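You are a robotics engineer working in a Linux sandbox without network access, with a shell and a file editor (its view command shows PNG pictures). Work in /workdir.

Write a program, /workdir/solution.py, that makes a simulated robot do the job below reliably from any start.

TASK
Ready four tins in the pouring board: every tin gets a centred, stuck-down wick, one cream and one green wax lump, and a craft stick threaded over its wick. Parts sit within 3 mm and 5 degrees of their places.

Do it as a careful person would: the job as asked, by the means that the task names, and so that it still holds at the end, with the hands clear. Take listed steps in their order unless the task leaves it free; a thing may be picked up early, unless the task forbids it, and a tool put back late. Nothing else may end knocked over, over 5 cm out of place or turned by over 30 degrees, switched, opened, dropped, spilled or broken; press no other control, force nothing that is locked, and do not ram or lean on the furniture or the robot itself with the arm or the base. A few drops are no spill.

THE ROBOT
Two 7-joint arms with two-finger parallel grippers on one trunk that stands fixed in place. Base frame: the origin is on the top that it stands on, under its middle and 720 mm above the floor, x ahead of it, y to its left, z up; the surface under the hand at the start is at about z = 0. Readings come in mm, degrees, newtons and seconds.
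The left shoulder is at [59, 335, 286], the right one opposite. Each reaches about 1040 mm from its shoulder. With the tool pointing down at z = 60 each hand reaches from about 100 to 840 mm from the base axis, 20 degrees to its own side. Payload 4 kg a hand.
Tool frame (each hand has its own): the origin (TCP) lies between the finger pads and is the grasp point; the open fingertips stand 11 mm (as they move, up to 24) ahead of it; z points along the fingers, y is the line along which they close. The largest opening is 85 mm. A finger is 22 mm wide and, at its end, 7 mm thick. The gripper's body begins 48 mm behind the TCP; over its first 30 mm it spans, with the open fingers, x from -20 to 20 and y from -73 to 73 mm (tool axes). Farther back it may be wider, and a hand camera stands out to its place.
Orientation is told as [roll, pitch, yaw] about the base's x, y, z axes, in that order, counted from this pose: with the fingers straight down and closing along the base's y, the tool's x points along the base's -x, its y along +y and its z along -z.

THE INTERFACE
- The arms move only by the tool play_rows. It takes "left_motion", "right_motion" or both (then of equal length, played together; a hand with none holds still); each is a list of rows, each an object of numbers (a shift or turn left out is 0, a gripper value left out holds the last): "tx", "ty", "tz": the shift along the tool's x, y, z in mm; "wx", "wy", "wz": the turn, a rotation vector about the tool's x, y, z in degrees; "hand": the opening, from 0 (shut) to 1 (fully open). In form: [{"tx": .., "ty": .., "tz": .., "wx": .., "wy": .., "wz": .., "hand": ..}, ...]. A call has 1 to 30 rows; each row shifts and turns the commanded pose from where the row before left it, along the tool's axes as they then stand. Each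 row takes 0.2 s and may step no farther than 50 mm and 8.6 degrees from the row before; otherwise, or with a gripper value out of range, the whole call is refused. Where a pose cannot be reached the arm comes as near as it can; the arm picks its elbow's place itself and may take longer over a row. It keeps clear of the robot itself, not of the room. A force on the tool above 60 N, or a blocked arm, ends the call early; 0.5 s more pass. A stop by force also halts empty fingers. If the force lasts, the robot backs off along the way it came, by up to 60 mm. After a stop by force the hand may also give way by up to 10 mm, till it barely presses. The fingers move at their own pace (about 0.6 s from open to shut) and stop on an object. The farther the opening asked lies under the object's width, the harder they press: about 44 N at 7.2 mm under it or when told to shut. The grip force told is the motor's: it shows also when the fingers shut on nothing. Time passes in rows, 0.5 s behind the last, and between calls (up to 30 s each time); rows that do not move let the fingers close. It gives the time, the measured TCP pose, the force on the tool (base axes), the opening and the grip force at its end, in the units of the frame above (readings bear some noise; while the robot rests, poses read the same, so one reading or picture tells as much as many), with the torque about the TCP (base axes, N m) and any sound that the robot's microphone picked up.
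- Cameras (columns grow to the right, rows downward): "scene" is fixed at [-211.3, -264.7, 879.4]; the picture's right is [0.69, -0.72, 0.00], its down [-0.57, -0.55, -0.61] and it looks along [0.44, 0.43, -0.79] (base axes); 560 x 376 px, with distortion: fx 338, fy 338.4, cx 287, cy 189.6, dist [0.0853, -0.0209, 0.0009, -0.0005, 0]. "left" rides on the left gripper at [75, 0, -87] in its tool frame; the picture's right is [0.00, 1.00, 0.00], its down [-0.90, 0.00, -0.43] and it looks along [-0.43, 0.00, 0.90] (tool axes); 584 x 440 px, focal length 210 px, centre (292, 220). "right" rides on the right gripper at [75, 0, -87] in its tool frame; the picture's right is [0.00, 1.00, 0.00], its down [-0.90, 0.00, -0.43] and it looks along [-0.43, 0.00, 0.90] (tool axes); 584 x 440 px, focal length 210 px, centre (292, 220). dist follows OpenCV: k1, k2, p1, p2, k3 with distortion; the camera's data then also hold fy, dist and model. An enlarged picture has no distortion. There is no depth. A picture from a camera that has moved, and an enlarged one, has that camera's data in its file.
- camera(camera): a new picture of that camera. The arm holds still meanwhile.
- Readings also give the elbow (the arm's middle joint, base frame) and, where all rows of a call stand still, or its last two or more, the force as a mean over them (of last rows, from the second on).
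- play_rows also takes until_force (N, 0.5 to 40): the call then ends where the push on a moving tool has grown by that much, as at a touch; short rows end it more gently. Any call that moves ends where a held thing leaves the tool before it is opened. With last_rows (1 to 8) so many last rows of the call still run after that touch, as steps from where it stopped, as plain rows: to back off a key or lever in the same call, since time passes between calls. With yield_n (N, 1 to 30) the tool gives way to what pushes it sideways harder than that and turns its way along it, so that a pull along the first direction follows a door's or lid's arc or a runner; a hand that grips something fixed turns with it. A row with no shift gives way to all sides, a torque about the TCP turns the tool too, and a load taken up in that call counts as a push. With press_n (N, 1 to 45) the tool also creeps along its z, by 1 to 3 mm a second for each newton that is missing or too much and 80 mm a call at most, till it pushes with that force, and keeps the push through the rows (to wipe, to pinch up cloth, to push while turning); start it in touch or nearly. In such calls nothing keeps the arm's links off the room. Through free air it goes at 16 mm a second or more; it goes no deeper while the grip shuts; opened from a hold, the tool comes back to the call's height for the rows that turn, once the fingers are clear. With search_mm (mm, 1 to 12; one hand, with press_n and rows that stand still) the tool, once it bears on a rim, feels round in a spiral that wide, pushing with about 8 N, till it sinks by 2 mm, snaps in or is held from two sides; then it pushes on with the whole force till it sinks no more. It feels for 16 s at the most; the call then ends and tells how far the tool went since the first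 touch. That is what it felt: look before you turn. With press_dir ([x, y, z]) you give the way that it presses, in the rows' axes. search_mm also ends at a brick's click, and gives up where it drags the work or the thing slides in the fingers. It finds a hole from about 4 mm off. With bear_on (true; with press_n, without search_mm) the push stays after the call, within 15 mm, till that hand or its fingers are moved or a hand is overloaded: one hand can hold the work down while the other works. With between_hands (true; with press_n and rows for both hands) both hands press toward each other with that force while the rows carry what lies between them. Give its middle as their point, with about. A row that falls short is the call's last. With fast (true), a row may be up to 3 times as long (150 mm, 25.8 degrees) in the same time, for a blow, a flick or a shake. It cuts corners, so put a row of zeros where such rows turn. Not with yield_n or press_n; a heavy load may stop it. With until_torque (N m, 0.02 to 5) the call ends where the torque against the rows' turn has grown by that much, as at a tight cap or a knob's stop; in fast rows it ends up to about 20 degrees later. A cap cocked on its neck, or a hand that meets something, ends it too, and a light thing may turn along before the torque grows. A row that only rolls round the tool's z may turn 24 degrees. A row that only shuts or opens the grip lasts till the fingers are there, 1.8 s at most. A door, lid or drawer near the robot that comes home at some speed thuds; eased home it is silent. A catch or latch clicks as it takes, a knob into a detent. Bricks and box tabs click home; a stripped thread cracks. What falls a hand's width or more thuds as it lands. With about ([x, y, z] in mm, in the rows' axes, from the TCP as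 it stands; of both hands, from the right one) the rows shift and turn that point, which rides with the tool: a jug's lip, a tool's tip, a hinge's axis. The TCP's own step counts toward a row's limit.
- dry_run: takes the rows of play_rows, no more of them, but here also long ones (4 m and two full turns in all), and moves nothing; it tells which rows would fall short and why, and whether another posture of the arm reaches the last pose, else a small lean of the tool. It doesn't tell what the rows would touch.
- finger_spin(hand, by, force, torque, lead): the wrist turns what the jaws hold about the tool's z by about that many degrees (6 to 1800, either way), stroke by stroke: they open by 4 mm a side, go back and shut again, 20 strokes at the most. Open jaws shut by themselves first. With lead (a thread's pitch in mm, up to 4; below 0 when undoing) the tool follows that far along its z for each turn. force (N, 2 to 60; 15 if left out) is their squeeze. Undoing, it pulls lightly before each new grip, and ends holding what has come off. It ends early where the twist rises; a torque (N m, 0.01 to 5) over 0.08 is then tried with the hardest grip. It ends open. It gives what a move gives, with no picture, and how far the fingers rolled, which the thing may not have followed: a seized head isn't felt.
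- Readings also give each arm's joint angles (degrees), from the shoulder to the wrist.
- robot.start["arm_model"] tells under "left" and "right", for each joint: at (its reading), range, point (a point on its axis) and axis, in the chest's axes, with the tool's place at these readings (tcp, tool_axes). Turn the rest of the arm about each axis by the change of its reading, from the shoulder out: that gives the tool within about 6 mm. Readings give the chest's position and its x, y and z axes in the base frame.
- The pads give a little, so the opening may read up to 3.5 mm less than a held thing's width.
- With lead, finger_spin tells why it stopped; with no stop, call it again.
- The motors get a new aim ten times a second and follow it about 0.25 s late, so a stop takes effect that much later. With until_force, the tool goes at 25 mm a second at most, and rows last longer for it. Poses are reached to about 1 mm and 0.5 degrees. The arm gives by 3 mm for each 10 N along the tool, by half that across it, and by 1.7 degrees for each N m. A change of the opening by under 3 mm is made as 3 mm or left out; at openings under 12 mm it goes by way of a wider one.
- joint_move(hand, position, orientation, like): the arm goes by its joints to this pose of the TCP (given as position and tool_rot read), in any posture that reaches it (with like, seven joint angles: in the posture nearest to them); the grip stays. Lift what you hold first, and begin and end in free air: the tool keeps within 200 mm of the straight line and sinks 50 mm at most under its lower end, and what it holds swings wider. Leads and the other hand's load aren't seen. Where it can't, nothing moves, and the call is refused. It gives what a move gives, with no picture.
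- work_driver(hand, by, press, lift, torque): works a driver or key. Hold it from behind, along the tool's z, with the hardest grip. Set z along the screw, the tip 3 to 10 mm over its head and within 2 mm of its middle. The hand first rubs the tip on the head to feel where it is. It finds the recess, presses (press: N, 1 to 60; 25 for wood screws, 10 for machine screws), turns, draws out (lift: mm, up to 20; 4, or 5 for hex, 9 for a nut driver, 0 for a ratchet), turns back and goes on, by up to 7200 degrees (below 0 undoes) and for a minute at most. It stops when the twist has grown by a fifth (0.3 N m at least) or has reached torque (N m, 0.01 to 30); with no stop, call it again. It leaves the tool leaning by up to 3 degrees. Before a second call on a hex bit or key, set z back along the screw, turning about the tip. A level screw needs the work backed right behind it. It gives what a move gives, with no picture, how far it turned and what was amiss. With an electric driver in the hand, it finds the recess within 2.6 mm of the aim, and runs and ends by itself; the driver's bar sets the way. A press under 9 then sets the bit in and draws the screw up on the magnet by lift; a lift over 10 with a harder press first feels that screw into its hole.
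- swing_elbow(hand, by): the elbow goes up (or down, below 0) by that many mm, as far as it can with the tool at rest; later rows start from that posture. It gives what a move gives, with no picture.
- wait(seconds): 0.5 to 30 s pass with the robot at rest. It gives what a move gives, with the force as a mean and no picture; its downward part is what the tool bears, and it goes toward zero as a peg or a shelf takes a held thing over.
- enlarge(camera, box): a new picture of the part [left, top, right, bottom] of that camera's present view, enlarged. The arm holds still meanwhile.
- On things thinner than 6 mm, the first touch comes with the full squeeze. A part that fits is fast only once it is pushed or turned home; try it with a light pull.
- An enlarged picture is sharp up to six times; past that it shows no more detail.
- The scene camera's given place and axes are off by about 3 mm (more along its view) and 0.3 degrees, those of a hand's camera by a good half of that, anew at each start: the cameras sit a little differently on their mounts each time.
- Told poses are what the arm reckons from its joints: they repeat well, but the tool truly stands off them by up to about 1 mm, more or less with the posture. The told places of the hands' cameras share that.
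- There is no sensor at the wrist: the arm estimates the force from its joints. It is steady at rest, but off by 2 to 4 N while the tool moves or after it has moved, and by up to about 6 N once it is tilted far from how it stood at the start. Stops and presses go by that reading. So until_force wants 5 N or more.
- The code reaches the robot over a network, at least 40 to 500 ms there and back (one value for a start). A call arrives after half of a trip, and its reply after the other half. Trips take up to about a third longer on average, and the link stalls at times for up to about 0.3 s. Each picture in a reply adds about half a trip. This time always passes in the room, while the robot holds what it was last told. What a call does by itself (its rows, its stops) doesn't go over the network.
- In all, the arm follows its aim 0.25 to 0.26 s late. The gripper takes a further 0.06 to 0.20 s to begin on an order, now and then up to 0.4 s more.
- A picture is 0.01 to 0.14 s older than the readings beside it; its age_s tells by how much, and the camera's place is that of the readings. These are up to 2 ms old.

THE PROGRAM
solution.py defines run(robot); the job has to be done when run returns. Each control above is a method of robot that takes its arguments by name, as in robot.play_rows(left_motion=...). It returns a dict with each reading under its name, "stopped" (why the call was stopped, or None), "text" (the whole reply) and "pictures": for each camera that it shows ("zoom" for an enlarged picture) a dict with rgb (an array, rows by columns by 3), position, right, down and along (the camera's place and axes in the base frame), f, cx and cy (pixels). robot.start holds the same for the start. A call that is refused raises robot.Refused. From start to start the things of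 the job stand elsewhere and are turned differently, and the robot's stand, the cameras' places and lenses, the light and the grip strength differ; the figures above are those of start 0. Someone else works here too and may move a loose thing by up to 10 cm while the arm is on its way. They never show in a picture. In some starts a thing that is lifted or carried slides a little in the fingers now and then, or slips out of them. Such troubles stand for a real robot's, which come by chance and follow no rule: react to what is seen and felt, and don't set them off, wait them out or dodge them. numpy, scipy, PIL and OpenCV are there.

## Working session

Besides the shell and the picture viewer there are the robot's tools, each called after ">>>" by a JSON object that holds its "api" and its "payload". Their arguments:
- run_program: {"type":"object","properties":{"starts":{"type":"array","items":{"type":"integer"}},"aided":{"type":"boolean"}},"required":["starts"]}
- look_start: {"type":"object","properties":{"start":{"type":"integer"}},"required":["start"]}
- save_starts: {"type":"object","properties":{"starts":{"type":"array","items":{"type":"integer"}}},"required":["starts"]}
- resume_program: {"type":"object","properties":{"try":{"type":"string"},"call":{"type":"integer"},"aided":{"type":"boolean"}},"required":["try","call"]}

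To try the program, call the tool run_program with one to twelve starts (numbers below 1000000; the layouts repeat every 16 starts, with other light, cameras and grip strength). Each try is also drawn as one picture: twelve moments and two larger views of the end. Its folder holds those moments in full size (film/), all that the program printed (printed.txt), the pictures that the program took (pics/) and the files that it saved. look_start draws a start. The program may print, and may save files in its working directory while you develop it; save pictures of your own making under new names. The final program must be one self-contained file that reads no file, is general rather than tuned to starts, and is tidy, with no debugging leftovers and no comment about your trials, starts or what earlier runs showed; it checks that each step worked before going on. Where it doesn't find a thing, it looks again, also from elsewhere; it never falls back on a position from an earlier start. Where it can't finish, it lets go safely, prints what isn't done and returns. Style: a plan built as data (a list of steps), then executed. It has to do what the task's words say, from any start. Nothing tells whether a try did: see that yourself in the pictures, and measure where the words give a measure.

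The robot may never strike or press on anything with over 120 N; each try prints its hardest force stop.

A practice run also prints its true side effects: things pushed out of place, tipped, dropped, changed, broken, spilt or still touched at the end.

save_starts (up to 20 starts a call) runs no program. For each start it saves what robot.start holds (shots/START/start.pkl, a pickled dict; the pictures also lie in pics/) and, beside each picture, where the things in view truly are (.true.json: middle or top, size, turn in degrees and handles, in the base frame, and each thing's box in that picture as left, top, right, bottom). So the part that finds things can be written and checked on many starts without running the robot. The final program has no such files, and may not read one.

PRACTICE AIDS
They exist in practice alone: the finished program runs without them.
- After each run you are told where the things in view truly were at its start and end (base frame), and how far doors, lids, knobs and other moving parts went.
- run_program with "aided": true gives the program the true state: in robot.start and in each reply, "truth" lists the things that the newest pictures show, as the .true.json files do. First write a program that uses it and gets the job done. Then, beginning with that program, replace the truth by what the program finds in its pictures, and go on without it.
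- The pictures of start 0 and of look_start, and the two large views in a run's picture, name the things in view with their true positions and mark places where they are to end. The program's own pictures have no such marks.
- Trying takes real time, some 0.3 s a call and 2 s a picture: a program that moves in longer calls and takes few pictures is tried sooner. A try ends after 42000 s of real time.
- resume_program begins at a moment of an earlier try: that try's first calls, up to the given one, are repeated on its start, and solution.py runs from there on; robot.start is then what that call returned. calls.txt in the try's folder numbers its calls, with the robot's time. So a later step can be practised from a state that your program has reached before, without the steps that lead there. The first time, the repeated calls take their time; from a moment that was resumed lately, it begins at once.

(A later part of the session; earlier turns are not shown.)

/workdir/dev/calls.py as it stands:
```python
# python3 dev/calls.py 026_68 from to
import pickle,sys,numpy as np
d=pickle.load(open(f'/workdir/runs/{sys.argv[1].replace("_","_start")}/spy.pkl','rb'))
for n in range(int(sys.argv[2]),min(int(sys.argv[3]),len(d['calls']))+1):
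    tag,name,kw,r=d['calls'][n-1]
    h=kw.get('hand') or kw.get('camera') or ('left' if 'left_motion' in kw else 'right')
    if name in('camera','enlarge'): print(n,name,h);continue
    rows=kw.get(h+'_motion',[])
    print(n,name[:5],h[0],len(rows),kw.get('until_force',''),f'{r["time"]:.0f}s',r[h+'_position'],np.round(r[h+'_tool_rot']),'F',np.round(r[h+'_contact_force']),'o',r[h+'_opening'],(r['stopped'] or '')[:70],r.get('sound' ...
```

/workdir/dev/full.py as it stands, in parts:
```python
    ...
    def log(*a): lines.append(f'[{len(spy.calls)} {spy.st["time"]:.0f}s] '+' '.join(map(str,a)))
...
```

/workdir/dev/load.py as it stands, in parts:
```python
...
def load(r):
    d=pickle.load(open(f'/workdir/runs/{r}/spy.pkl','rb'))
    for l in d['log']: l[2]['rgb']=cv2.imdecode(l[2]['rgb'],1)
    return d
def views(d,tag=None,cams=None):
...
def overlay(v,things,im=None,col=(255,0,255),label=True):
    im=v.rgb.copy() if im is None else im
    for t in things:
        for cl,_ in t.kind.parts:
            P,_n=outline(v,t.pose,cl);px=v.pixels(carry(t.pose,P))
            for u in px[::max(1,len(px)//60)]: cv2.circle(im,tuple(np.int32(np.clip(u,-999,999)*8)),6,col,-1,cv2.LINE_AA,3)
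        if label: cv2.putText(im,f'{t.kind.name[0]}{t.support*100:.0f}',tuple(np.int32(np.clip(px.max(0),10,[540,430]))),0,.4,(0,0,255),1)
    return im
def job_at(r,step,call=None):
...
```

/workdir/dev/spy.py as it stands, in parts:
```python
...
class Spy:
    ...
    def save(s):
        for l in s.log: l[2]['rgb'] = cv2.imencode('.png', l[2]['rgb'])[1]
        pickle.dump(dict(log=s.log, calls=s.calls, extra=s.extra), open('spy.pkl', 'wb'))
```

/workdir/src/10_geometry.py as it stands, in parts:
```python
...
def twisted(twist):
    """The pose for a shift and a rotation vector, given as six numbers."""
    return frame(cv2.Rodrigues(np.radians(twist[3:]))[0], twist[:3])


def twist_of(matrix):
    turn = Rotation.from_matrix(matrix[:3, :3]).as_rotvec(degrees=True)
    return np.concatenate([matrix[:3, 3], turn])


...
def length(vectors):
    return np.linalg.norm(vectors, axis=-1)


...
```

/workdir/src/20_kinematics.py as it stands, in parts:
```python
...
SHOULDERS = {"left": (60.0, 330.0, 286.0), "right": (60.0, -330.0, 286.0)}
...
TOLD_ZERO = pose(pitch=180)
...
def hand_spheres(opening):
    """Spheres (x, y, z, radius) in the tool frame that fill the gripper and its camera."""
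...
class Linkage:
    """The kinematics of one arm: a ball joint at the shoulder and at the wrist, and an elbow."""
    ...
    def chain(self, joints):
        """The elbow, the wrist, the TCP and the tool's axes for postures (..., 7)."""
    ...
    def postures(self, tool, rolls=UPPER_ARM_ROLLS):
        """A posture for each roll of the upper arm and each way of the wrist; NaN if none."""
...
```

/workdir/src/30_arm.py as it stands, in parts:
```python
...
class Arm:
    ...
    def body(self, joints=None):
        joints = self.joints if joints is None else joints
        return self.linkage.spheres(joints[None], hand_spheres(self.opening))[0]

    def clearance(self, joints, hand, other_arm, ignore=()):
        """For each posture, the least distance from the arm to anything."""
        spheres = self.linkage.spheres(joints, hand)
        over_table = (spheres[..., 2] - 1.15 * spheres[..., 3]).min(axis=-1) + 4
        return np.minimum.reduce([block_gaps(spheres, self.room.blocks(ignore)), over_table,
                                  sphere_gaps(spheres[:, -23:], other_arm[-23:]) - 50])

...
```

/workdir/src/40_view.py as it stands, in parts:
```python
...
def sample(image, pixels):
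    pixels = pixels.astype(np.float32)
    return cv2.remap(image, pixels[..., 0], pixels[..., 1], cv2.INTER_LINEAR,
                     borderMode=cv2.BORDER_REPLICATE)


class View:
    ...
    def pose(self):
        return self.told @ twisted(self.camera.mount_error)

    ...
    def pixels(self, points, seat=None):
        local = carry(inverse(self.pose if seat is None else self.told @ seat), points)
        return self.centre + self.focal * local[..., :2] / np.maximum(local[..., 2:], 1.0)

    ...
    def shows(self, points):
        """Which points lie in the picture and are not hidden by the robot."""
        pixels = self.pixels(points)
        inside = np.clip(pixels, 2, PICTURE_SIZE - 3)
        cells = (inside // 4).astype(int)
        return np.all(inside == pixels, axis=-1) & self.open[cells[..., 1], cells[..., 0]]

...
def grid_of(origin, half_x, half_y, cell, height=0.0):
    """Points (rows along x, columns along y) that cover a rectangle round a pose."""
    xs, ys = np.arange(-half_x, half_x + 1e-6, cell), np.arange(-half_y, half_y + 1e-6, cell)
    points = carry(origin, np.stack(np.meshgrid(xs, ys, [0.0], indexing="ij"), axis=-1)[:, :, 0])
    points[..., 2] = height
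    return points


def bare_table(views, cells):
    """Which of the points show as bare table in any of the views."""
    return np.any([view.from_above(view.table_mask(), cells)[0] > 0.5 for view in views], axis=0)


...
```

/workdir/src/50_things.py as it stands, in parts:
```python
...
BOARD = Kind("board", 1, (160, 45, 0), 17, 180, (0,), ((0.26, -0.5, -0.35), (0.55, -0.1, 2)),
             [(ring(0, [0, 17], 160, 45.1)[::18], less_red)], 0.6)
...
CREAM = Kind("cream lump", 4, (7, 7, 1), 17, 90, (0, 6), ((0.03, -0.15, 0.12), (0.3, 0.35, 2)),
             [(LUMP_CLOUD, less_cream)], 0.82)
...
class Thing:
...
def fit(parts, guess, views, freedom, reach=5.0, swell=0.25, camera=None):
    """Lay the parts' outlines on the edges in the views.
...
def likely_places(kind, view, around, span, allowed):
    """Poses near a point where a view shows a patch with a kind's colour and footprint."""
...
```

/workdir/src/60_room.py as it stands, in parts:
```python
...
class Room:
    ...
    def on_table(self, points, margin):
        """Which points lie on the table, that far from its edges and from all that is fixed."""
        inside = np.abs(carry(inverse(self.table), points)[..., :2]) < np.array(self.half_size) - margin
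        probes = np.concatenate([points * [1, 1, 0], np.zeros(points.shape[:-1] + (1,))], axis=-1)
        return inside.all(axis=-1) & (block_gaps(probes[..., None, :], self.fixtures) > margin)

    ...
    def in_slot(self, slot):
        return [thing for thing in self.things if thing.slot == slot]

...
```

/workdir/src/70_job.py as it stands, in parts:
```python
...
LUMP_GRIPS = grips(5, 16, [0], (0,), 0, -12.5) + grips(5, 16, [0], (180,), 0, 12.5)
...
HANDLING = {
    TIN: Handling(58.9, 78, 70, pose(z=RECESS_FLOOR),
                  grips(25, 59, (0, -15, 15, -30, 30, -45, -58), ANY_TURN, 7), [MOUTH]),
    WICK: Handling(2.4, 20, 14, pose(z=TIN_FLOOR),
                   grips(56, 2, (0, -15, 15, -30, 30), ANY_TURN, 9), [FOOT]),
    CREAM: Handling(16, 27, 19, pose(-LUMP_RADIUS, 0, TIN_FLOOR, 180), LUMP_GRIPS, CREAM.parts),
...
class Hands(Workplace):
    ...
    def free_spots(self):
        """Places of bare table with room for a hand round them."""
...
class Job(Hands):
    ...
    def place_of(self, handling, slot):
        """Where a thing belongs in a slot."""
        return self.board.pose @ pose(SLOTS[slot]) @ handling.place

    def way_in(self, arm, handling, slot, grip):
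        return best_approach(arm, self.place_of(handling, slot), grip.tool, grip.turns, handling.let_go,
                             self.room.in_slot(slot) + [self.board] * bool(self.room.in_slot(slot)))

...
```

>>> {"api": "run_program", "payload": {"starts": [68,64,65,67,70,71], "aided": true}}

```text
start 68: the program ran to its end; ended at 1472 s after 749 calls; force stops 0; side effects: none; picture: runs/027_start68/film.png
truly, at the start (base frame, mm): pouring board middle [268.0, 118.0, 9.0], turned 30.0 degrees; small gold tin middle [127.0, 478.0, 20.0], turned 42.0 degrees; sticky-footed wick middle [240.0, -114.0, 37.0], turned 5.0 degrees; soy wax lump middle [501.0, 192.0, 9.0], turned 107.0 degrees; green wax lump middle [303.0, 642.0, 9.0], turned -104.0 degrees; drilled craft stick middle [469.0, -144.0, 15.0], turned -119.0 degrees; small gold tin middle [461.0, 376.0, 20.0], turned 91.0 degrees; sticky-footed wick middle [244.0, -159.0, 37.0], turned 5.0 degrees; green wax lump middle [458.0, 446.0, 9.0], turned -68.0 degrees; drilled craft stick middle [445.0, -186.0, 15.0], turned -119.0 degrees; small gold tin middle [271.0, 369.0, 20.0], turned 113.0 degrees; sticky-footed wick middle [247.0, -205.0, 37.0], turned 5.0 degrees; soy wax lump middle [376.0, 551.0, 15.0], turned -92.0 degrees; green wax lump middle [450.0, 311.0, 9.0], turned 58.0 degrees; drilled craft stick middle [422.0, -228.0, 15.0], turned -119.0 degrees; small gold tin middle [427.0, 622.0, 20.0], turned -131.0 degrees
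truly, at the end (base frame, mm): pouring board middle [268.0, 118.0, 9.0], turned 29.0 degrees; small gold tin middle [368.0, 174.0, 28.0], turned 56.0 degrees; sticky-footed wick middle [302.0, 136.0, 45.0], turned 35.0 degrees; soy wax lump middle [155.0, 54.0, 19.0], turned 29.0 degrees; green wax lump middle [316.0, 144.0, 20.0], turned 120.0 degrees; drilled craft stick middle [169.0, 62.0, 49.0], turned -151.0 degrees; small gold tin middle [169.0, 62.0, 28.0], turned -44.0 degrees; soy wax lump middle [354.0, 166.0, 20.0], turned 119.0 degrees; green wax lump middle [250.0, 107.0, 19.0], turned -151.0 degrees; drilled craft stick middle [235.0, 99.0, 49.0], turned -151.0 degrees; small gold tin middle [301.0, 137.0, 28.0], turned 173.0 degrees; sticky-footed wick middle [263.0, -245.0, 7.0], turned 22.0 degrees; soy wax lump middle [221.0, 92.0, 19.0], turned 30.0 degrees; drilled craft stick middle [302.0, 136.0, 49.0], turned -151.0 degrees; small gold tin middle [235.0, 99.0, 28.0], turned 94.0 degrees; sticky-footed wick middle [235.0, 99.0, 44.0], turned 19.0 degrees

start 64: the program ran to its end; ended at 1275 s after 719 calls; force stops 0; side effects: none; picture: runs/027_start64/film.png
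truly, at the start (base frame, mm): pouring board middle [521.0, 112.0, 9.0], turned -15.0 degrees; small gold tin middle [133.0, 421.0, 20.0], turned -128.0 degrees; sticky-footed wick middle [101.0, -23.0, 37.0], turned 15.0 degrees; soy wax lump middle [375.0, 516.0, 15.0], turned -88.0 degrees; green wax lump middle [336.0, 650.0, 9.0], turned 132.0 degrees; drilled craft stick middle [431.0, -57.0, 15.0], turned -60.0 degrees; small gold tin middle [166.0, 244.0, 20.0], turned 22.0 degrees; sticky-footed wick middle [113.0, -68.0, 37.0], turned 15.0 degrees; soy wax lump middle [434.0, 355.0, 9.0], turned -87.0 degrees; drilled craft stick middle [455.0, -99.0, 15.0], turned -60.0 degrees; small gold tin middle [287.0, 152.0, 20.0], turned -23.0 degrees; sticky-footed wick middle [125.0, -112.0, 37.0], turned 15.0 degrees; soy wax lump middle [479.0, 350.0, 9.0], turned -80.0 degrees; drilled craft stick middle [479.0, -140.0, 15.0], turned -60.0 degrees; small gold tin middle [328.0, 254.0, 20.0], turned -51.0 degrees; sticky-footed wick middle [136.0, -157.0, 37.0], turned 15.0 degrees
truly, at the end (base frame, mm): pouring board middle [514.0, 114.0, 9.0], turned -15.0 degrees; small gold tin middle [477.0, 123.0, 28.0], turned -158.0 degrees; green wax lump middle [614.0, 86.0, 20.0], turned -102.0 degrees; drilled craft stick middle [431.0, -57.0, 15.0], turned -60.0 degrees; small gold tin middle [404.0, 143.0, 28.0], turned -25.0 degrees; sticky-footed wick middle [477.0, 123.0, 44.0], turned 6.0 degrees; soy wax lump middle [493.0, 119.0, 19.0], turned -77.0 degrees; green wax lump middle [461.0, 128.0, 19.0], turned -15.0 degrees; drilled craft stick middle [465.0, -111.0, 15.0], turned -42.0 degrees; small gold tin middle [624.0, 84.0, 28.0], turned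 37.0 degrees; sticky-footed wick middle [550.0, 104.0, 45.0], turned 37.0 degrees; soy wax lump middle [448.0, -89.0, 14.0], turned 138.0 degrees; drilled craft stick middle [479.0, -141.0, 15.0], turned -60.0 degrees; small gold tin middle [551.0, 104.0, 29.0], turned -127.0 degrees; sticky-footed wick middle [626.0, 83.0, 44.0], turned 70.0 degrees; soy wax lump middle [566.0, 100.0, 20.0], turned 73.0 degrees

start 65: the program ran to its end; ended at 1010 s after 648 calls; force stops 0; side effects: none; picture: runs/027_start65/film.png
truly, at the start (base frame, mm): pouring board middle [393.0, 220.0, 9.0], turned -30.0 degrees; small gold tin middle [798.0, 402.0, 20.0], turned -14.0 degrees; sticky-footed wick middle [205.0, 207.0, 37.0], turned -72.0 degrees; soy wax lump middle [424.0, 455.0, 9.0], turned -88.0 degrees; green wax lump middle [600.0, 423.0, 9.0], turned -163.0 degrees; drilled craft stick middle [324.0, 69.0, 15.0], turned -129.0 degrees; small gold tin middle [612.0, 534.0, 20.0], turned -9.0 degrees; sticky-footed wick middle [162.0, 193.0, 37.0], turned -72.0 degrees; soy wax lump middle [587.0, 687.0, 9.0], turned -123.0 degrees; green wax lump middle [713.0, 527.0, 15.0], turned 174.0 degrees; drilled craft stick middle [294.0, 32.0, 15.0], turned -129.0 degrees; small gold tin middle [616.0, 307.0, 20.0], turned -87.0 degrees; sticky-footed wick middle [118.0, 179.0, 37.0], turned -72.0 degrees; soy wax lump middle [493.0, 536.0, 9.0], turned -170.0 degrees; green wax lump middle [767.0, 513.0, 15.0], turned -26.0 degrees; drilled craft stick middle [263.0, -5.0, 15.0], turned -129.0 degrees
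truly, at the end (base frame, mm): pouring board middle [394.0, 220.0, 9.0], turned -29.0 degrees; small gold tin middle [294.0, 276.0, 28.0], turned -163.0 degrees; soy wax lump middle [443.0, 194.0, 20.0], turned -119.0 degrees; drilled craft stick middle [494.0, 165.0, 49.0], turned -29.0 degrees; small gold tin middle [361.0, 239.0, 28.0], turned -83.0 degrees; soy wax lump middle [309.0, 268.0, 19.0], turned 152.0 degrees; green wax lump middle [346.0, 246.0, 19.0], turned -119.0 degrees; drilled craft stick middle [294.0, 276.0, 49.0], turned -29.0 degrees; small gold tin middle [494.0, 165.0, 28.0], turned -116.0 degrees; sticky-footed wick middle [362.0, 239.0, 44.0], turned -91.0 degrees; soy wax lump middle [376.0, 231.0, 19.0], turned 151.0 degrees; green wax lump middle [279.0, 284.0, 19.0], turned 61.0 degrees; drilled craft stick middle [361.0, 239.0, 49.0], turned -29.0 degrees; small gold tin middle [427.0, 202.0, 28.0], turned -107.0 degrees; sticky-footed wick middle [295.0, 275.0, 44.0], turned -90.0 degrees; green wax lump middle [414.0, 210.0, 20.0], turned 150.0 degrees

start 67: the program ran to its end; ended at 2570 s after 1433 calls; force stops 0; side effects: none; picture: runs/027_start67/film.png
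truly, at the start (base frame, mm): pouring board middle [254.0, 109.0, 9.0], turned 174.0 degrees; small gold tin middle [30.0, 541.0, 20.0], turned -79.0 degrees; sticky-footed wick middle [139.0, 0.0, 37.0], turned 14.0 degrees; soy wax lump middle [466.0, 509.0, 9.0], turned 116.0 degrees; green wax lump middle [434.0, 345.0, 9.0], turned -66.0 degrees; drilled craft stick middle [372.0, -20.0, 15.0], turned -115.0 degrees; small gold tin middle [371.0, 277.0, 20.0], turned -82.0 degrees; sticky-footed wick middle [151.0, -45.0, 37.0], turned 14.0 degrees; soy wax lump middle [211.0, 571.0, 15.0], turned -31.0 degrees; green wax lump middle [286.0, 296.0, 9.0], turned -4.0 degrees; drilled craft stick middle [352.0, -63.0, 15.0], turned -115.0 degrees; small gold tin middle [376.0, 419.0, 20.0], turned -18.0 degrees; sticky-footed wick middle [162.0, -89.0, 37.0], turned 14.0 degrees; soy wax lump middle [474.0, 277.0, 9.0], turned -70.0 degrees; drilled craft stick middle [332.0, -107.0, 15.0], turned -115.0 degrees; small gold tin middle [400.0, 712.0, 20.0], turned -26.0 degrees
truly, at the end (base frame, mm): pouring board middle [253.0, 110.0, 9.0], turned 173.0 degrees; small gold tin middle [216.0, 114.0, 28.0], turned -116.0 degrees; sticky-footed wick middle [141.0, 121.0, 45.0], turned -8.0 degrees; small gold tin middle [140.0, 123.0, 28.0], turned -163.0 degrees; soy wax lump middle [157.0, 120.0, 20.0], turned -97.0 degrees; drilled craft stick middle [367.0, 96.0, 51.0], turned 174.0 degrees; small gold tin middle [367.0, 96.0, 28.0], turned -130.0 degrees; drilled craft stick middle [292.0, 106.0, 49.0], turned 173.0 degrees; small gold tin middle [292.0, 105.0, 28.0], turned -77.0 degrees; green wax lump middle [124.0, 124.0, 19.0], turned 174.0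 degrees; drilled craft stick middle [214.0, 114.0, 49.0], turned 173.0 degrees; tin batch leaflet middle [629.0, 610.0, 133.0], turned -90.0 degrees; stick board middle [342.0, -85.0, 7.0], turned -115.0 degrees

start 70: the program ran to its end; ended at 1110 s after 694 calls; force stops 0; side effects: none; picture: runs/027_start70/film.png
truly, at the start (base frame, mm): pouring board middle [270.0, 11.0, 9.0], turned -79.0 degrees; small gold tin middle [351.0, 556.0, 20.0], turned -33.0 degrees; soy wax lump middle [160.0, 120.0, 9.0], turned 53.0 degrees; green wax lump middle [168.0, 382.0, 9.0], turned 41.0 degrees; drilled craft stick middle [357.0, -262.0, 15.0], turned -53.0 degrees; small gold tin middle [543.0, -42.0, 20.0], turned -69.0 degrees; soy wax lump middle [441.0, -7.0, 9.0], turned -113.0 degrees; green wax lump middle [249.0, 298.0, 9.0], turned -172.0 degrees; drilled craft stick middle [386.0, -301.0, 15.0], turned -53.0 degrees; small gold tin middle [375.0, 284.0, 20.0], turned 117.0 degrees; sticky-footed wick middle [215.0, -312.0, 37.0], turned 29.0 degrees; soy wax lump middle [488.0, 370.0, 9.0], turned 19.0 degrees; green wax lump middle [286.0, 356.0, 15.0], turned 175.0 degrees; drilled craft stick middle [415.0, -339.0, 15.0], turned -53.0 degrees; small gold tin middle [571.0, 60.0, 20.0], turned 164.0 degrees; sticky-footed wick middle [237.0, -352.0, 37.0], turned 29.0 degrees
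truly, at the end (base frame, mm): pouring board middle [270.0, 11.0, 9.0], turned -79.0 degrees; small gold tin middle [277.0, -27.0, 28.0], turned -52.0 degrees; sticky-footed wick middle [248.0, 122.0, 46.0], turned 136.0 degrees; soy wax lump middle [274.0, -11.0, 19.0], turned 101.0 degrees; green wax lump middle [295.0, -118.0, 20.0], turned 11.0 degrees; drilled craft stick middle [248.0, 123.0, 51.0], turned -79.0 degrees; small gold tin middle [248.0, 123.0, 30.0], turned -28.0 degrees; sticky-footed wick middle [263.0, 47.0, 45.0], turned 7.0 degrees; soy wax lump middle [245.0, 139.0, 21.0], turned 11.0 degrees; drilled craft stick middle [262.0, 47.0, 49.0], turned -79.0 degrees; small gold tin middle [263.0, 48.0, 28.0], turned 98.0 degrees; sticky-footed wick middle [278.0, -27.0, 44.0], turned 22.0 degrees; soy wax lump middle [260.0, 64.0, 20.0], turned 11.0 degrees; green wax lump middle [266.0, 32.0, 20.0], turned 11.0 degrees; drilled craft stick middle [293.0, -101.0, 50.0], turned -79.0 degrees; small gold tin middle [292.0, -101.0, 29.0], turned -165.0 degrees

start 71: the program ran to its end; ended at 383 s after 186 calls; force stops 0; side effects: none; picture: runs/027_start71/film.png
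truly, at the start (base frame, mm): pouring board middle [514.0, 52.0, 9.0], turned -37.0 degrees; small gold tin middle [400.0, 418.0, 20.0], turned 170.0 degrees; sticky-footed wick middle [204.0, 274.0, 37.0], turned -59.0 degrees; soy wax lump middle [464.0, 347.0, 9.0], turned 37.0 degrees; green wax lump middle [699.0, 423.0, 9.0], turned -132.0 degrees; drilled craft stick middle [280.0, 135.0, 15.0], turned -140.0 degrees; small gold tin middle [657.0, 238.0, 20.0], turned -72.0 degrees; sticky-footed wick middle [164.0, 250.0, 37.0], turned -59.0 degrees; soy wax lump middle [687.0, 488.0, 9.0], turned 38.0 degrees; green wax lump middle [643.0, 433.0, 9.0], turned -175.0 degrees; drilled craft stick middle [243.0, 105.0, 15.0], turned -140.0 degrees; small gold tin middle [535.0, 363.0, 20.0], turned -139.0 degrees; soy wax lump middle [510.0, 479.0, 9.0], turned -49.0 degrees; green wax lump middle [529.0, 172.0, 9.0], turned -151.0 degrees; drilled craft stick middle [206.0, 74.0, 15.0], turned -140.0 degrees; small gold tin middle [585.0, 464.0, 20.0], turned 133.0 degrees
truly, at the end (base frame, mm): pouring board middle [514.0, 52.0, 9.0], turned -37.0 degrees; small gold tin middle [400.0, 418.0, 20.0], turned 170.0 degrees; sticky-footed wick middle [204.0, 274.0, 37.0], turned -59.0 degrees; soy wax lump middle [464.0, 347.0, 9.0], turned 37.0 degrees; green wax lump middle [699.0, 423.0, 9.0], turned -132.0 degrees; drilled craft stick middle [280.0, 135.0, 15.0], turned -140.0 degrees; small gold tin middle [657.0, 238.0, 20.0], turned -72.0 degrees; sticky-footed wick middle [164.0, 250.0, 37.0], turned -59.0 degrees; soy wax lump middle [687.0, 488.0, 9.0], turned 38.0 degrees; green wax lump middle [643.0, 433.0, 9.0], turned -175.0 degrees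; drilled craft stick middle [243.0, 105.0, 15.0], turned -140.0 degrees; small gold tin middle [535.0, 363.0, 20.0], turned -139.0 degrees; sticky-footed wick middle [125.0, 226.0, 37.0], turned -59.0 degrees; soy wax lump middle [510.0, 479.0, 9.0], turned -49.0 degrees; green wax lump middle [529.0, 172.0, 9.0], turned -151.0 degrees; drilled craft stick middle [206.0, 74.0, 15.0], turned -140.0 degrees
```

```bash
cd /workdir && cat > dev/tr.sh <<'E'
#!/bin/sh
# dev/tr.sh 027 : troubles of all tries of a run
for d in /workdir/runs/$1*; do echo "== $(basename $d) $(tail -1 $d/log.txt | cut -d']' -f1)]"; grep -E '!!|FAILED|found|Error' $d/log.txt | sed -E 's/ [0-9]+s\]/]/; s/!! //' | awk '{k=$0; sub(/^\[[0-9]+\] +/,"",k); if(k==p) printf " %s",$1; else printf "%s%s",(NR>1?"\n":""),substr($0,1,170); p=k} END{print ""}'; done
E
chmod +x dev/tr.sh; dev/tr.sh 027
```

```text
== 027_start64 [716 1275s]
[66]   found [1, 4, 4, 4, 4, 4]
[109] tin 1 pressed home: the tin does not go home
[157] tin 3 set in: the tin is not as it was seen
[192] tin 4 set in: the tin is not where it was seen
[346] cream lump in tin 1: joint_move was refused: it found no way there; nothing moved
[347] cream lump in tin 1: there is no free place on the table
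[364] cream lump in tin 1: joint_move was refused: it found no way there; nothing moved
[365] cream lump in tin 1: there is no free place on the table
[382] cream lump in tin 1: joint_move was refused: it found no way there; nothing moved
[383] cream lump in tin 1: there is no free place on the table
[387] cream lump in tin 1: the cream lump is not where it was seen [396]
[401] cream lump in tin 1: something stands too near the cream lump
[403] FAILED cream lump in tin 1
[471]   found [1, 4, 4, 4, 4, 4]
[534] green lump in tin 1: the green lump is off its place
[650] green lump in tin 4: the green lump was set down for a better grip
[704] stick on tin 2: no stick can be reached [706] [708] [710] [712] [714]
[716] FAILED stick on tin 2
== 027_start65 [648 1010s]
[33]   found [1, 4, 4, 4, 4, 4]
[462] green lump in tin 3: the green lump is not where it was seen
[515] green lump in tin 4: the green lump was set down for a better grip
== 027_start67 [1433 2570s]
[35]   found [1, 4, 4, 4, 4, 4]
[52] tin 1 set in: the tin is not as it was seen
[163]   found [1, 4, 4, 4, 4, 4]
[431] cream lump in tin 4: the cream lump was set down for a better grip
[578] green lump in tin 4: the green lump was set down for a better grip
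[635] stick on tin 1: the wick does not pass through the hole
[636] stick on tin 1: there is no free place on the table
[835]   found [1, 4, 3, 6, 4, 4]
[835] stick on tin 4: no stick was found
[954]   found [1, 4, 3, 6, 5, 4]
[954] stick on tin 4: no stick was found
[1073]   found [1, 4, 3, 7, 6, 4]
[1073] stick on tin 4: no stick was found
[1192]   found [1, 4, 3, 7, 7, 4]
[1192] stick on tin 4: no stick was found
[1312]   found [1, 4, 3, 7, 7, 4]
[1312] stick on tin 4: no stick was found
[1431]   found [1, 4, 3, 7, 7, 4]
[1431] stick on tin 4: no stick was found
[1433] FAILED stick on tin 4
== 027_start68 [749 1471s]
[32]   found [1, 4, 4, 5, 4, 4]
[212] wick in tin 2: it slipped out of the fingers
[275] wick in tin 4: the wick is not where it was seen [280] [285]
[310]   found [1, 4, 4, 4, 4, 6]
[325] wick in tin 4: the wick is not where it was seen
[399]   found [1, 4, 4, 5, 5, 6]
[402] wick in tin 4: the wick is not where it was seen [407]
[409] FAILED wick in tin 4
[497] cream lump in tin 4: the cream lump is not where it was seen
[640] green lump in tin 4: the green lump was set down for a better grip
[749] FAILED stick on tin 4
== 027_start70 [694 1110s]
[39]   found [1, 4, 4, 5, 4, 5]
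[98] tin 2 set in: it slipped out of the fingers
[188]   found [1, 4, 4, 5, 4, 5]
[554] green lump in tin 4: the green lump was set down for a better grip
== 027_start71 [186 383s]
[150]   found [0, 4, 4, 5, 4, 4]
[150] tin 1 set in: the board was not found [152] [154] [156] [158] [160]
[162] FAILED tin 1 set in
[162] FAILED tin 1 pressed home
[162] tin 2 set in: the board was not found [164] [166] [168] [170] [172]
[174] FAILED tin 2 set in
[174] FAILED tin 2 pressed home
[174] tin 3 set in: the board was not found [176] [178] [180] [182] [184]
[186] FAILED tin 3 set in
```

View /workdir/runs/027_start65/film.png

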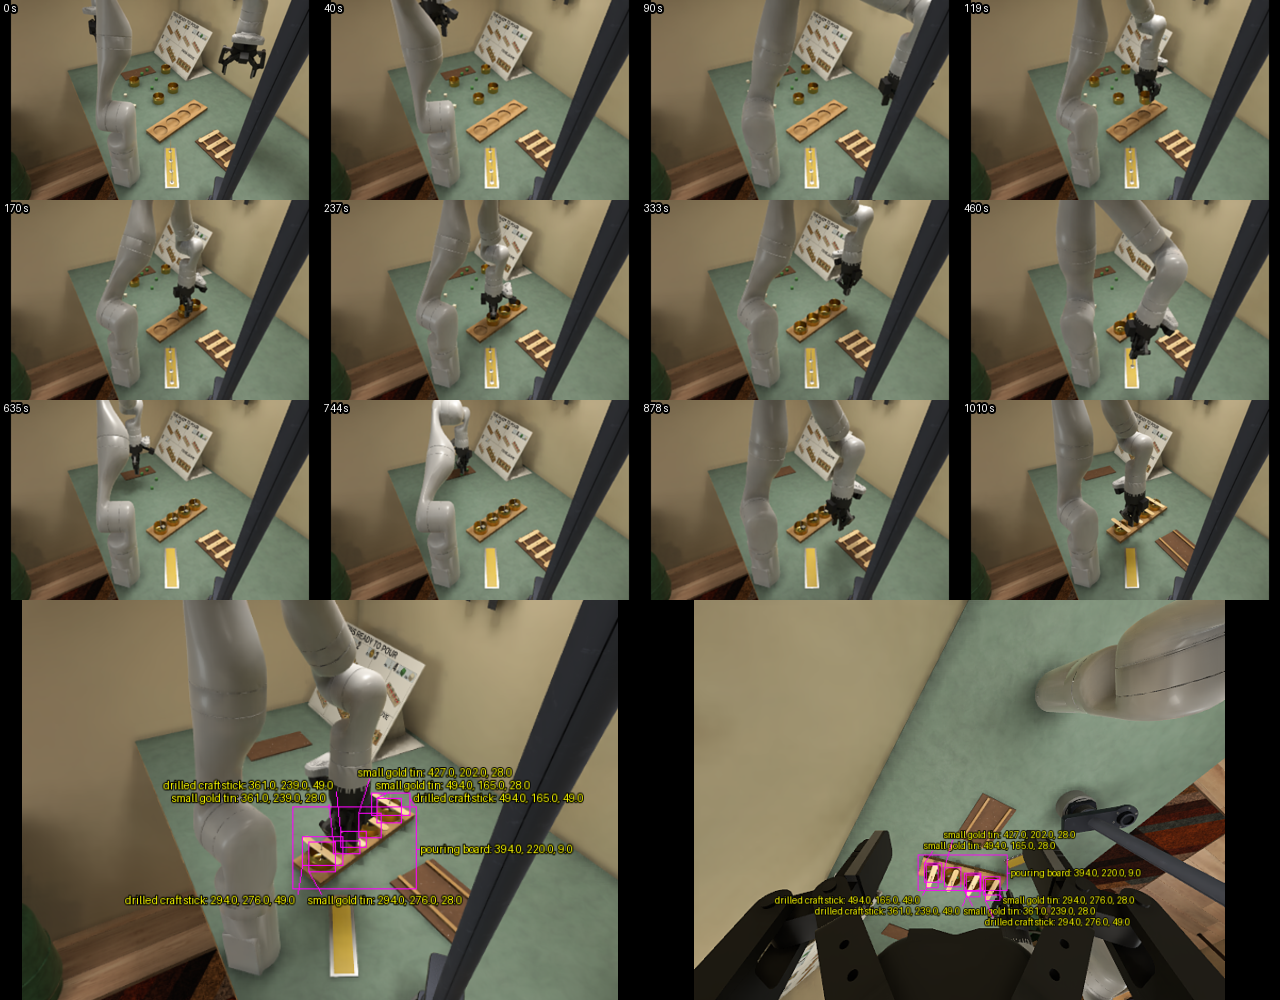

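```bash
cd /workdir && cat > /tmp/a.py <<'E'
exec(open('/workdir/dev/load.py').read())
d=load('027_start71');B=pose(514,52,0,-37);ims=[]
for v in views(d,'survey')[6:]:
    t=Thing(BOARD,B)
    if v.shows(t.cloud).mean()>.7:
        px=v.pixels(grid_of(B,150,40,5,17));tn=sample(v.tone,px).reshape(-1,3)
        at,s=fit(BOARD.parts,B,[v],(8,8,.3,0,0,20),10)
        print(v.i,v.side,np.percentile(tn,[10,50,90],axis=0).T.round(2).tolist(),round(s,2),len(list(likely_places(BOARD,v,B[:3,3],400,lambda p:1))))
        ims.append(overlay(v,[Thing(BOARD,at,s)]))
print(d['extra']['left'][0],d['extra']['right'][0])
save(ims[:3],W=1800)
E
python3 /tmp/a.py | cut -c1-330 | sed -E 's/([0-9]\.[0-9]{2})[0-9]+/\1/g'
```

```text
13 left [[0.34, 0.35, 0.39], [-0.28, -0.23, -0.18], [-0.14, 0.08, 0.21]] 1.0 3
[-0.03 -0.23  0.  ] [-0.05 -0.23  0.  ]
```

```bash
cd /workdir && cat > /tmp/a.py <<'E'
exec(open('/workdir/dev/load.py').read())
d=load('027_start71');B=pose(514,52,0,-37);ims=[]
job=job_at('027_start71',1);print(twist_of(job.room.table),job.room.half_size,[np.round(b) for b in job.room.fixtures[4:]],job.room.on_table(B[:3,3],-15))
for v in views(d,'survey')[6:]:
    t=Thing(BOARD,B)
    if v.shows(grid_of(B,150,40,5,17)).mean()>.5:
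        c=list(likely_places(BOARD,v,B[:3,3],400,lambda p:1))
        print(v.i,v.shows(t.cloud).mean(),[twist_of(a)[[0,1,5]].round() for a in c])
        ims.append(overlay(v,[t]))
save(ims[:3],W=1800)
E
python3 /tmp/a.py
```

```text
[272.55  68.07   0.     0.     0.   -44.85] (np.float64(398.10114857405074), np.float64(901.8116706912866)) [array([ 902., -558.,  -45.,  500., 3000.,    0., 3000.,    0.]), array([1254., 1055.,  -45., 3000.,  500.,    0., 3000.,    0.]), array([-178., -706.,  -45.,  172.,   48.,    0.,  280.,    1.]), array([557.,  37., -45., 175.,  52.,   0., 280.,   1.]), array([957., 347., -45., 109., 230.,   0., 280.,   1.])] False
13 0.75 [array([519.,  52., 140.]), array([649., -53., 140.]), array([394., 162., 135.])]
14 0.5 [array([479.,  82., 140.])]
43 0.5 [array([459.,  97., 140.])]
47 0.5 [array([524.,  47., 145.]), array([654., -58., 140.])]
54 0.5 [array([514.,  57., 145.]), array([384., 162., 140.])]
```

View /workdir/pics/m.png

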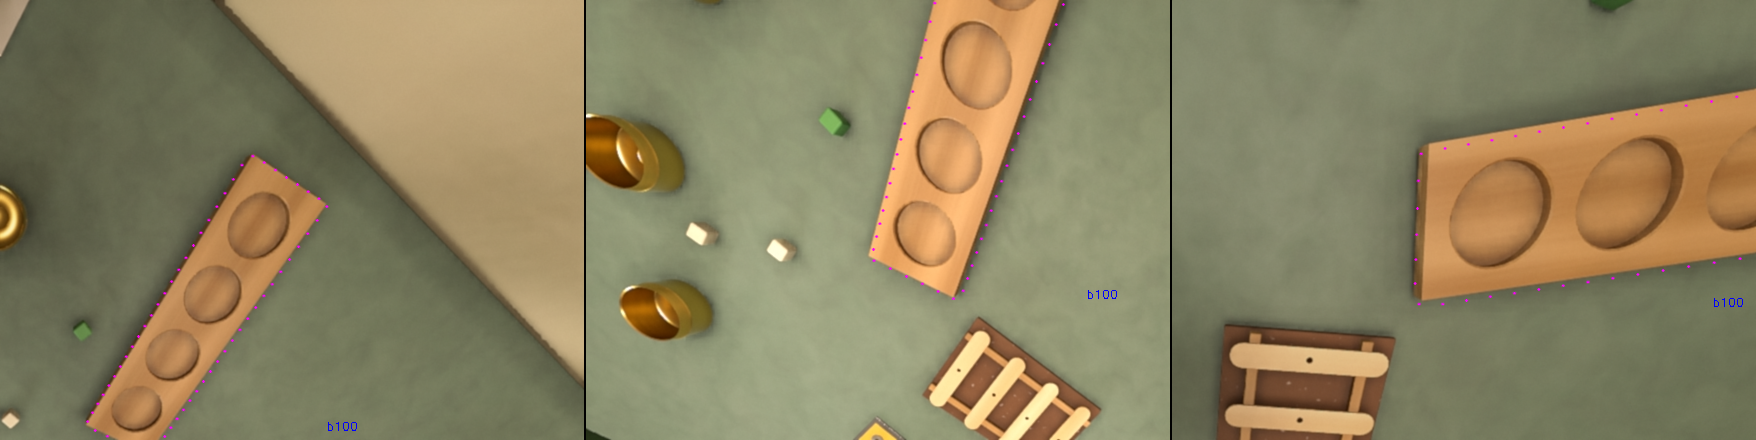

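```bash
cd /workdir && sed -n '/01 tin 1/,/05 tin 3/p' runs/027_start64/log.txt | cut -c1-150; python3 dev/calls.py 027_64 89 109; python3 dev/calls.py 027_64 343 347
```

```text
[66 175s] 01 tin 1 set in
[83 210s]   measure [286.9 152.7   0.    0.    0.    0. ] 0.94
[88 217s]   took left cost 146 grip 0 open 58.4 inhand [ 0.1 -0.   0.   0.1  0.1  0. ]
[90 222s]   board [520.  112.3 164.7] [100  80]
[92 223s]   hold [-0.   0.5  0.1] 0.89
[98 233s]   let go [  0.   -0.1   6.5   0.2  -0.  -75. ]
[100 234s]   board [520.3 112.8 164.7] [100  89]
[100 234s] 02 tin 1 pressed home
[103 237s]   board [520.  112.7 164.6] [100  88]
[107 246s]   pressed 2.9 [-7.7  4.9 23.1]
[108 248s]   pressed 2.1 [-10.9   6.1  29. ]
[109 250s] !! tin 1 pressed home: the tin does not go home
[114 255s]   board [518.7 112.4 164.7] [100  96]
[118 264s]   pressed 2.0 [-9.9  5.9 21.8]
[119 265s]   pressed 1.8 [-12.9   8.1  29.4]
[120 268s] 03 tin 2 set in
[127 279s]   measure [328.1 254.2   0.    0.    0.    0. ] 0.94
[132 286s]   took left cost 62 grip 0 open 58.4 inhand [-0.  -0.  -0.1  0.1  0.1  0.1]
[134 290s]   board [520.4 111.8 164.6] [100  97]
[136 292s]   hold [0.  0.2 0. ] 1.0
[140 300s]   let go [  0.   -0.2   6.4   0.2   0.2 150.2]
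[142 301s]   board [520.1 111.9 164.7] [98 87]
[142 301s] 04 tin 2 pressed home
[145 305s]   board [519.8 111.8 164.7] [100  87]
[149 313s]   pressed 0.1 [-5.9  4.2 22.1]
[150 316s] 05 tin 3 set in
89 joint l 0  222s [626.6, 9.6, 132.2] [  0.  -0. -90.] F [-2.  2. -2.] o 58.4  
90 enlarge left
91 joint l 0  223s [629.8, 81.9, 132.2] [  0.  -0. -90.] F [ 1.  1. -1.] o 58.4  
92 enlarge left
93 play_ l 3  225s [630.4, 81.9, 61.0] [  0.   0. -90.] F [1. 1. 0.] o 58.4  
94 play_ l 1  226s [629.9, 82.2, 59.2] [ -0.   0. -90.] F [1. 1. 0.] o 58.4  
95 play_ l 1  227s [630.0, 82.1, 59.6] [ -0.   0. -90.] F [ 1.  1. -0.] o 58.4  
96 play_ l 13 10 230s [630.0, 82.2, 51.6] [ -0.   0. -90.] F [-0.  2.  2.] o 58.4 stopped in row 10 (left hand): the force on the tool changed by as muc 
97 play_ l 1  231s [629.9, 82.2, 51.5] [ -0.   0. -90.] F [-0.  2.  1.] o 70.4  
98 play_ l 7  233s [629.7, 81.9, 132.1] [  0.   0. -90.] F [ 0.  1. -1.] o 70.4  
99 joint l 0  234s [629.6, 7.2, 132.4] [ -0.   0. -90.] F [1. 2. 1.] o 70.4  
100 enlarge left
101 play_ l 1  236s [629.3, 7.1, 132.8] [ -0.   0. -90.] F [1. 2. 1.] o 0.0  
102 joint l 0  237s [630.0, 7.9, 131.4] [ -0.   0. -90.] F [ 1. -0.  1.] o 0.0  
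103 enlarge left
104 joint l 0  239s [629.7, 82.3, 118.8] [  0.  -0. -90.] F [2. 0. 2.] o 0.0  
105 play_ l 2  240s [630.4, 82.5, 82.8] [ -0.   0. -90.] F [-1.  1. -0.] o 0.0  
106 play_ l 8 12 243s [629.9, 82.7, 46.2] [ -0.   0. -90.] F [1. 1. 1.] o 0.0  
107 play_ l 13  246s [631.2, 81.9, 37.8] [  0.  -0. -90.] F [-8.  5. 23.] o 0.0  
108 play_ l 5  248s [631.4, 82.0, 37.0] [  0.  -0. -90.] F [-11.   6.  29.] o 0.0  
109 play_ l 9  250s [629.8, 83.1, 118.9] [ -0.   0. -90.] F [ 1.  2. -2.] o 0.0  
343 joint l 0  656s [650.4, 8.6, 131.4] [ -0.   0. -75.] F [-0.  1. -2.] o 16.0  
344 enlarge left
345 joint l 0  662s [285.4, 204.5, 448.6] [ -0.  -0. -77.] F [ 2.  0. -3.] o 16.0  
346 joint l 0  665s [402.2, -75.0, 565.3] [  31.  -50. -109.] F [ 1.  2. -0.] o 16.0  
347 play_ l 1  666s [402.1, -74.8, 565.4] [  31.  -50. -109.] F [ 1.  2. -0.] o 16.0  
```

```bash
cd /workdir && cat > /tmp/a.py <<'E'
exec(open('/workdir/dev/load.py').read())
job=job_at('027_start64',13,344);arm=job.arms[0];print(arm.joints)
for g in LUMP_GRIPS:
    a=job.way_in(arm,HANDLING[CREAM],0,g);print(a.cost,a.posture)
    print(arm.linkage.postures(a.start).round())
d=pickle.load(open('runs/027_start64/spy.pkl','rb'))
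for n in (342,344,345): print(np.round(d['calls'][n][2]['like']),d['calls'][n][3]['left_joint angles'])
import re
for r in sorted(glob.glob('runs/027*')):
    d=pickle.load(open(r+'/spy.pkl','rb'));L=[l for l in open(r+'/log.txt') if '  pressed' in l]
    for l in L:
        n=int(l[1:].split()[0]);c=d['calls'][n-1];h='left' if 'left_motion' in c[2] else 'right';p=np.array(c[3][h+'_position'])
        z=[(x['centre'][2],x['tilt']) for k in d['calls'][n:n+100] for x in k[3].get('truth',[]) if 'tin' in x['name'] and np.hypot(*(x['centre']-p)[:2])<10]
        print(r[-2:],l.strip(),z[:1],round(length((p-SHOULDERS[h])[:2])))
E
python3 /tmp/a.py | grep -v nan
```

```text
[  29.2   59.7    2.6   40.7   -2.2   79.8 -132.3]
inf NoneTraceback (most recent call last):
  File "/tmp/a.py", line 5, in <module>
    print(arm.linkage.postures(a.start).round())
          ~~~~~~~~~~~~~~~~~~~~^^^^^^^^^
  File "/workdir/src/20_kinematics.py", line 60, in postures
    reach = tool[:3, 3] - WRIST_TO_TCP * tool[:3, 2] - self.shoulder
            ~~~~^^^^^^^
TypeError: 'NoneType' object is not subscriptable
```

```bash
cd /workdir && python3 - <<'E'
s=open('/tmp/a.py').read()
s=s.replace("print(arm.linkage.postures(a.start).round())","P=arm.linkage.postures(job.place_of(HANDLING[CREAM],0)@g.tool);P=P[np.isfinite(P[:,0])];print(np.c_[P,arm.clearance(P,hand_spheres(19),arm.partner.body(),job.room.in_slot(0)+[job.board])].round()[:5])")
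s=s.replace("for g in LUMP_GRIPS","print([np.round(b) for b in job.room.fixtures[4:]])\nfor g in LUMP_GRIPS")
open('/tmp/a.py','w').write(s)
E
python3 /tmp/a.py
```

```text
[  29.2   59.7    2.6   40.7   -2.2   79.8 -132.3]
[array([1235., -229.,   -0.,  500., 3000.,    0., 3000.,    0.]), array([ 347., 1235.,   -0., 3000.,  500.,    0., 3000.,    0.]), array([629., 525.,  -0., 117., 228.,   0., 280.,   1.])]
inf None
[[ 24.  58.   0.  63.   0.  59.  -8.  -3.]
 [ 32.  59.  20.  63. -19.  61.   3.  -3.]
 [ 15.  60. -20.  62.  20.  61. -20.  -3.]
 [ 41.  62.  40.  64. -38.  66.  14.  -3.]
 [  7.  64. -40.  62.  39.  66. -30.  -3.]]
138.24856208243156 [   2.72   64.26  -60.     57.   -128.    -81.88  -34.65]
[[ 23.  61.   0.  55.   0.  64.  -8. -27.]
 [ 31.  62.  20.  55. -19.  65.   2. -27.]
 [ 16.  63. -20.  54.  20.  65. -18. -27.]
 [ 38.  65.  40.  56. -38.  70.  11. -27.]
 [  9.  67. -40.  54.  39.  70. -27. -27.]]
[  29.   60.    0.   41.    0.   79. -133.] [29.2, 59.7, 2.6, 40.7, -2.2, 79.8, -132.3]
[  29.   -7.    0.   87.    0.  100. -132.] [27.8, -7.1, -0.6, 87.1, -0.4, 99.9, -131.7]
[  17.   -1.  -15.   86.  -42.   53. -105.] [25.0, -1.4, -6.8, 86.1, -40.8, 53.0, -105.5]
64 [107 246s]   pressed 2.9 [-7.7  4.9 23.1] [(31.0, 5)] 623
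64 [108 248s]   pressed 2.1 [-10.9   6.1  29. ] [(31.0, 5)] 623
64 [118 264s]   pressed 2.0 [-9.9  5.9 21.8] [(30.0, 5)] 621
64 [119 265s]   pressed 1.8 [-12.9   8.1  29.4] [(30.0, 5)] 621
64 [149 313s]   pressed 0.1 [-5.9  4.2 22.1] [(28.0, 1)] 548
64 [188 398s]   pressed -0.6 [-3.4  2.8 22.7] [(28.0, 0)] 473
64 [229 462s]   pressed -0.4 [-2.4  4.9 28.8] [(28.0, 0)] 398
65 [74 142s]   pressed -0.2 [-4.3  3.  25. ] [(28.0, 0)] 465
65 [106 185s]   pressed -0.4 [-5.2  3.1 29.9] [(28.0, 0)] 390
65 [149 240s]   pressed -0.6 [-3.5 -1.5 31. ] [(28.0, 0)] 315
65 [184 303s]   pressed 2.9 [-4.6  0.5 41.7] [(28.0, 0)] 244
65 [185 305s]   pressed 0.9 [-5.5  0.5 49.8] [(28.0, 0)] 244
67 [85 164s]   pressed -0.5 [-3.1  3.8 27.4] [(28.0, 0)] 385
67 [126 222s]   pressed -0.6 [-2.7  1.5 25.2] [(28.0, 0)] 322
67 [158 284s]   pressed -0.8 [-0.6  1.3 29.4] [(28.0, 0)] 267
67 [201 350s]   pressed 2.1 [ 1.2  3.9 43. ] [(28.0, 1)] 226
67 [202 352s]   pressed 0.6 [-2.1  1.7 53.4] [(28.0, 0)] 226
68 [76 171s]   pressed -0.8 [-0.4  3.3 28.7] [(28.0, 0)] 290
68 [108 229s]   pressed -0.8 [-2.   4.4 29.2] [(28.0, 0)] 290
68 [139 288s]   pressed -0.6 [-4.7  1.4 29.1] [(28.0, 0)] 309
68 [176 361s]   pressed -0.7 [-3.5  2.3 25.8] [(28.0, 0)] 345
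70 [84 200s]   pressed 1.0 [-4.  -7.7 26.7] [(30.0, 1)] 491
70 [132 265s]   pressed -0.4 [-3.9 -7.  27.4] [(28.0, 0)] 429
70 [180 355s]   pressed -0.4 [-2.   5.6 26.3] [(28.0, 0)] 419
70 [223 425s]   pressed 0.4 [-2.1  5.9 23.6] [(29.0, 1)] 491
```

```bash
cd /workdir && cat > /tmp/a.py <<'E'
exec(open('/workdir/dev/load.py').read())
A=[];Y=[]
for r in sorted(glob.glob('runs/027*')):
    d=pickle.load(open(r+'/spy.pkl','rb'));L=[int(l[1:].split()[0]) for l in open(r+'/log.txt') if '  pressed' in l]
    for n in L:
        if n-1 in L: continue
        c=d['calls'][n-1];b=d['calls'][n-2][3];h='left' if 'left_motion' in c[2] else 'right';a=c[3]
        tool=lambda s:pose(*s[h+'_position'],*s[h+'_tool_rot'][::-1])@TOLD_ZERO
        aim=tool(b)
        for row in c[2][h+'_motion']: aim=aim@twisted(np.array([row[k] for k in 'tx ty tz wx wy wz'.split()]))
        F=np.array(a[h+'_contact_force']);lk=Linkage(h);e,w,t,ax=lk.chain(np.array(a[h+'_joint angles']))
        g=lambda p:np.cross(np.cross(t-p,F),t-p)/1e6
        A.append(np.c_[g(lk.shoulder)+g(e),g(w),F*[.5,.5,1]]);Y.append((tool(a)-aim)[:3,3])
A=np.vstack(A);Y=np.concatenate(Y);x=np.linalg.lstsq(A,Y,rcond=None)[0];print(x,(A@x-Y).reshape(-1,3).std(0),Y.reshape(-1,3).std(0))
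ims=[]
for r,step,call in (('027_start64',13,347),('027_start67',21,635)):
    d=load(r);job=job_at(r,step,call);job.overviews=views(d,range(6));room=job.room
    pts=grid_of(room.table,*room.half_size,10.);im=np.dstack([bare_table(job.overviews,pts)*np.uint8(200)]*3)
    S=job.free_spots();print(len(S))
    for p in S:
        i=np.unravel_index(np.argmin(length(pts-p)),pts.shape[:2]);im[i]=(255,0,0)
    ims.append(cv2.resize(im,None,fx=3,fy=3,interpolation=0))
save(ims,W=1200)
E
python3 /tmp/a.py; sed -n '/21 stick/,/22 stick/p' runs/027_start67/log.txt | cut -c1-150; python3 dev/calls.py 027_67 629 636
```

```text
[ 0.74 -0.11  0.33] [0.6  0.64 1.01] [0.61 0.56 1.25]
546
619
[612 972s] 21 stick on tin 1
[619 980s]   measure [371.8 -19.6  14.    0.    0.  155.1] 0.85
[624 986s]   took right cost 26 grip 0 open 17.9 inhand [ 0.2 -0.   0.2  0.1  0.1 -0. ]
[626 991s]   board [253.1 109.5 173.6] [91 88]
[628 993s]   hold [ 0.  -0.  -0.4] 0.8
[635 1001s] !! stick on tin 1: the wick does not pass through the hole
[636 1002s] !! stick on tin 1: there is no free place on the table
[643 1015s]   measure [351.5 -62.9  14.    0.    0.  155. ] 0.98
[648 1021s]   took right cost 27 grip 0 open 17.9 inhand [-0.2 -0.   0.2 -0.2 -0.  -0.1]
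[650 1026s]   board [253.1 109.4 173.7] [84 79]
[652 1028s]   hold [ 0.   0.  -0.3] 0.68
[661 1040s]   let go [   0.1    0.8    4.3    0.3    0.3 -179.9]
[663 1042s]   board [253.5 109.5 173.6] [88 78]
[663 1042s]   inspected [0.2 0.4 0.  0.  0.  0.4] 0.96
[663 1042s] 22 stick on tin 2
629 play_ r 1  994s [366.8, 92.1, 102.6] [ -0.   0. -96.] F [ 0.  2. -0.] o 17.9  
630 play_ r 1  995s [366.5, 93.8, 103.2] [  0.   0. -96.] F [ 0.  1. -1.] o 17.9  
631 play_ r 1  996s [366.5, 92.1, 102.8] [ -0.   0. -96.] F [1. 1. 0.] o 17.9  
632 play_ r 1  996s [366.1, 93.0, 102.9] [  0.   0. -96.] F [-0.  0.  2.] o 17.9  
633 play_ r 1  997s [366.6, 92.2, 102.8] [ -0.   0. -96.] F [0. 0. 1.] o 17.9  
634 play_ r 1  998s [366.6, 92.3, 102.9] [  0.   0. -96.] F [0. 0. 1.] o 17.9  
635 play_ r 17 6 1001s [367.0, 93.5, 98.7] [  0.   0. -96.] F [-0.  1.  1.] o 17.9 stopped in row 10 (right hand): the force on the tool changed by as mu 
636 play_ r 3  1002s [366.3, 92.7, 134.9] [  0.   0. -96.] F [ 1. -1.  1.] o 17.9  
```

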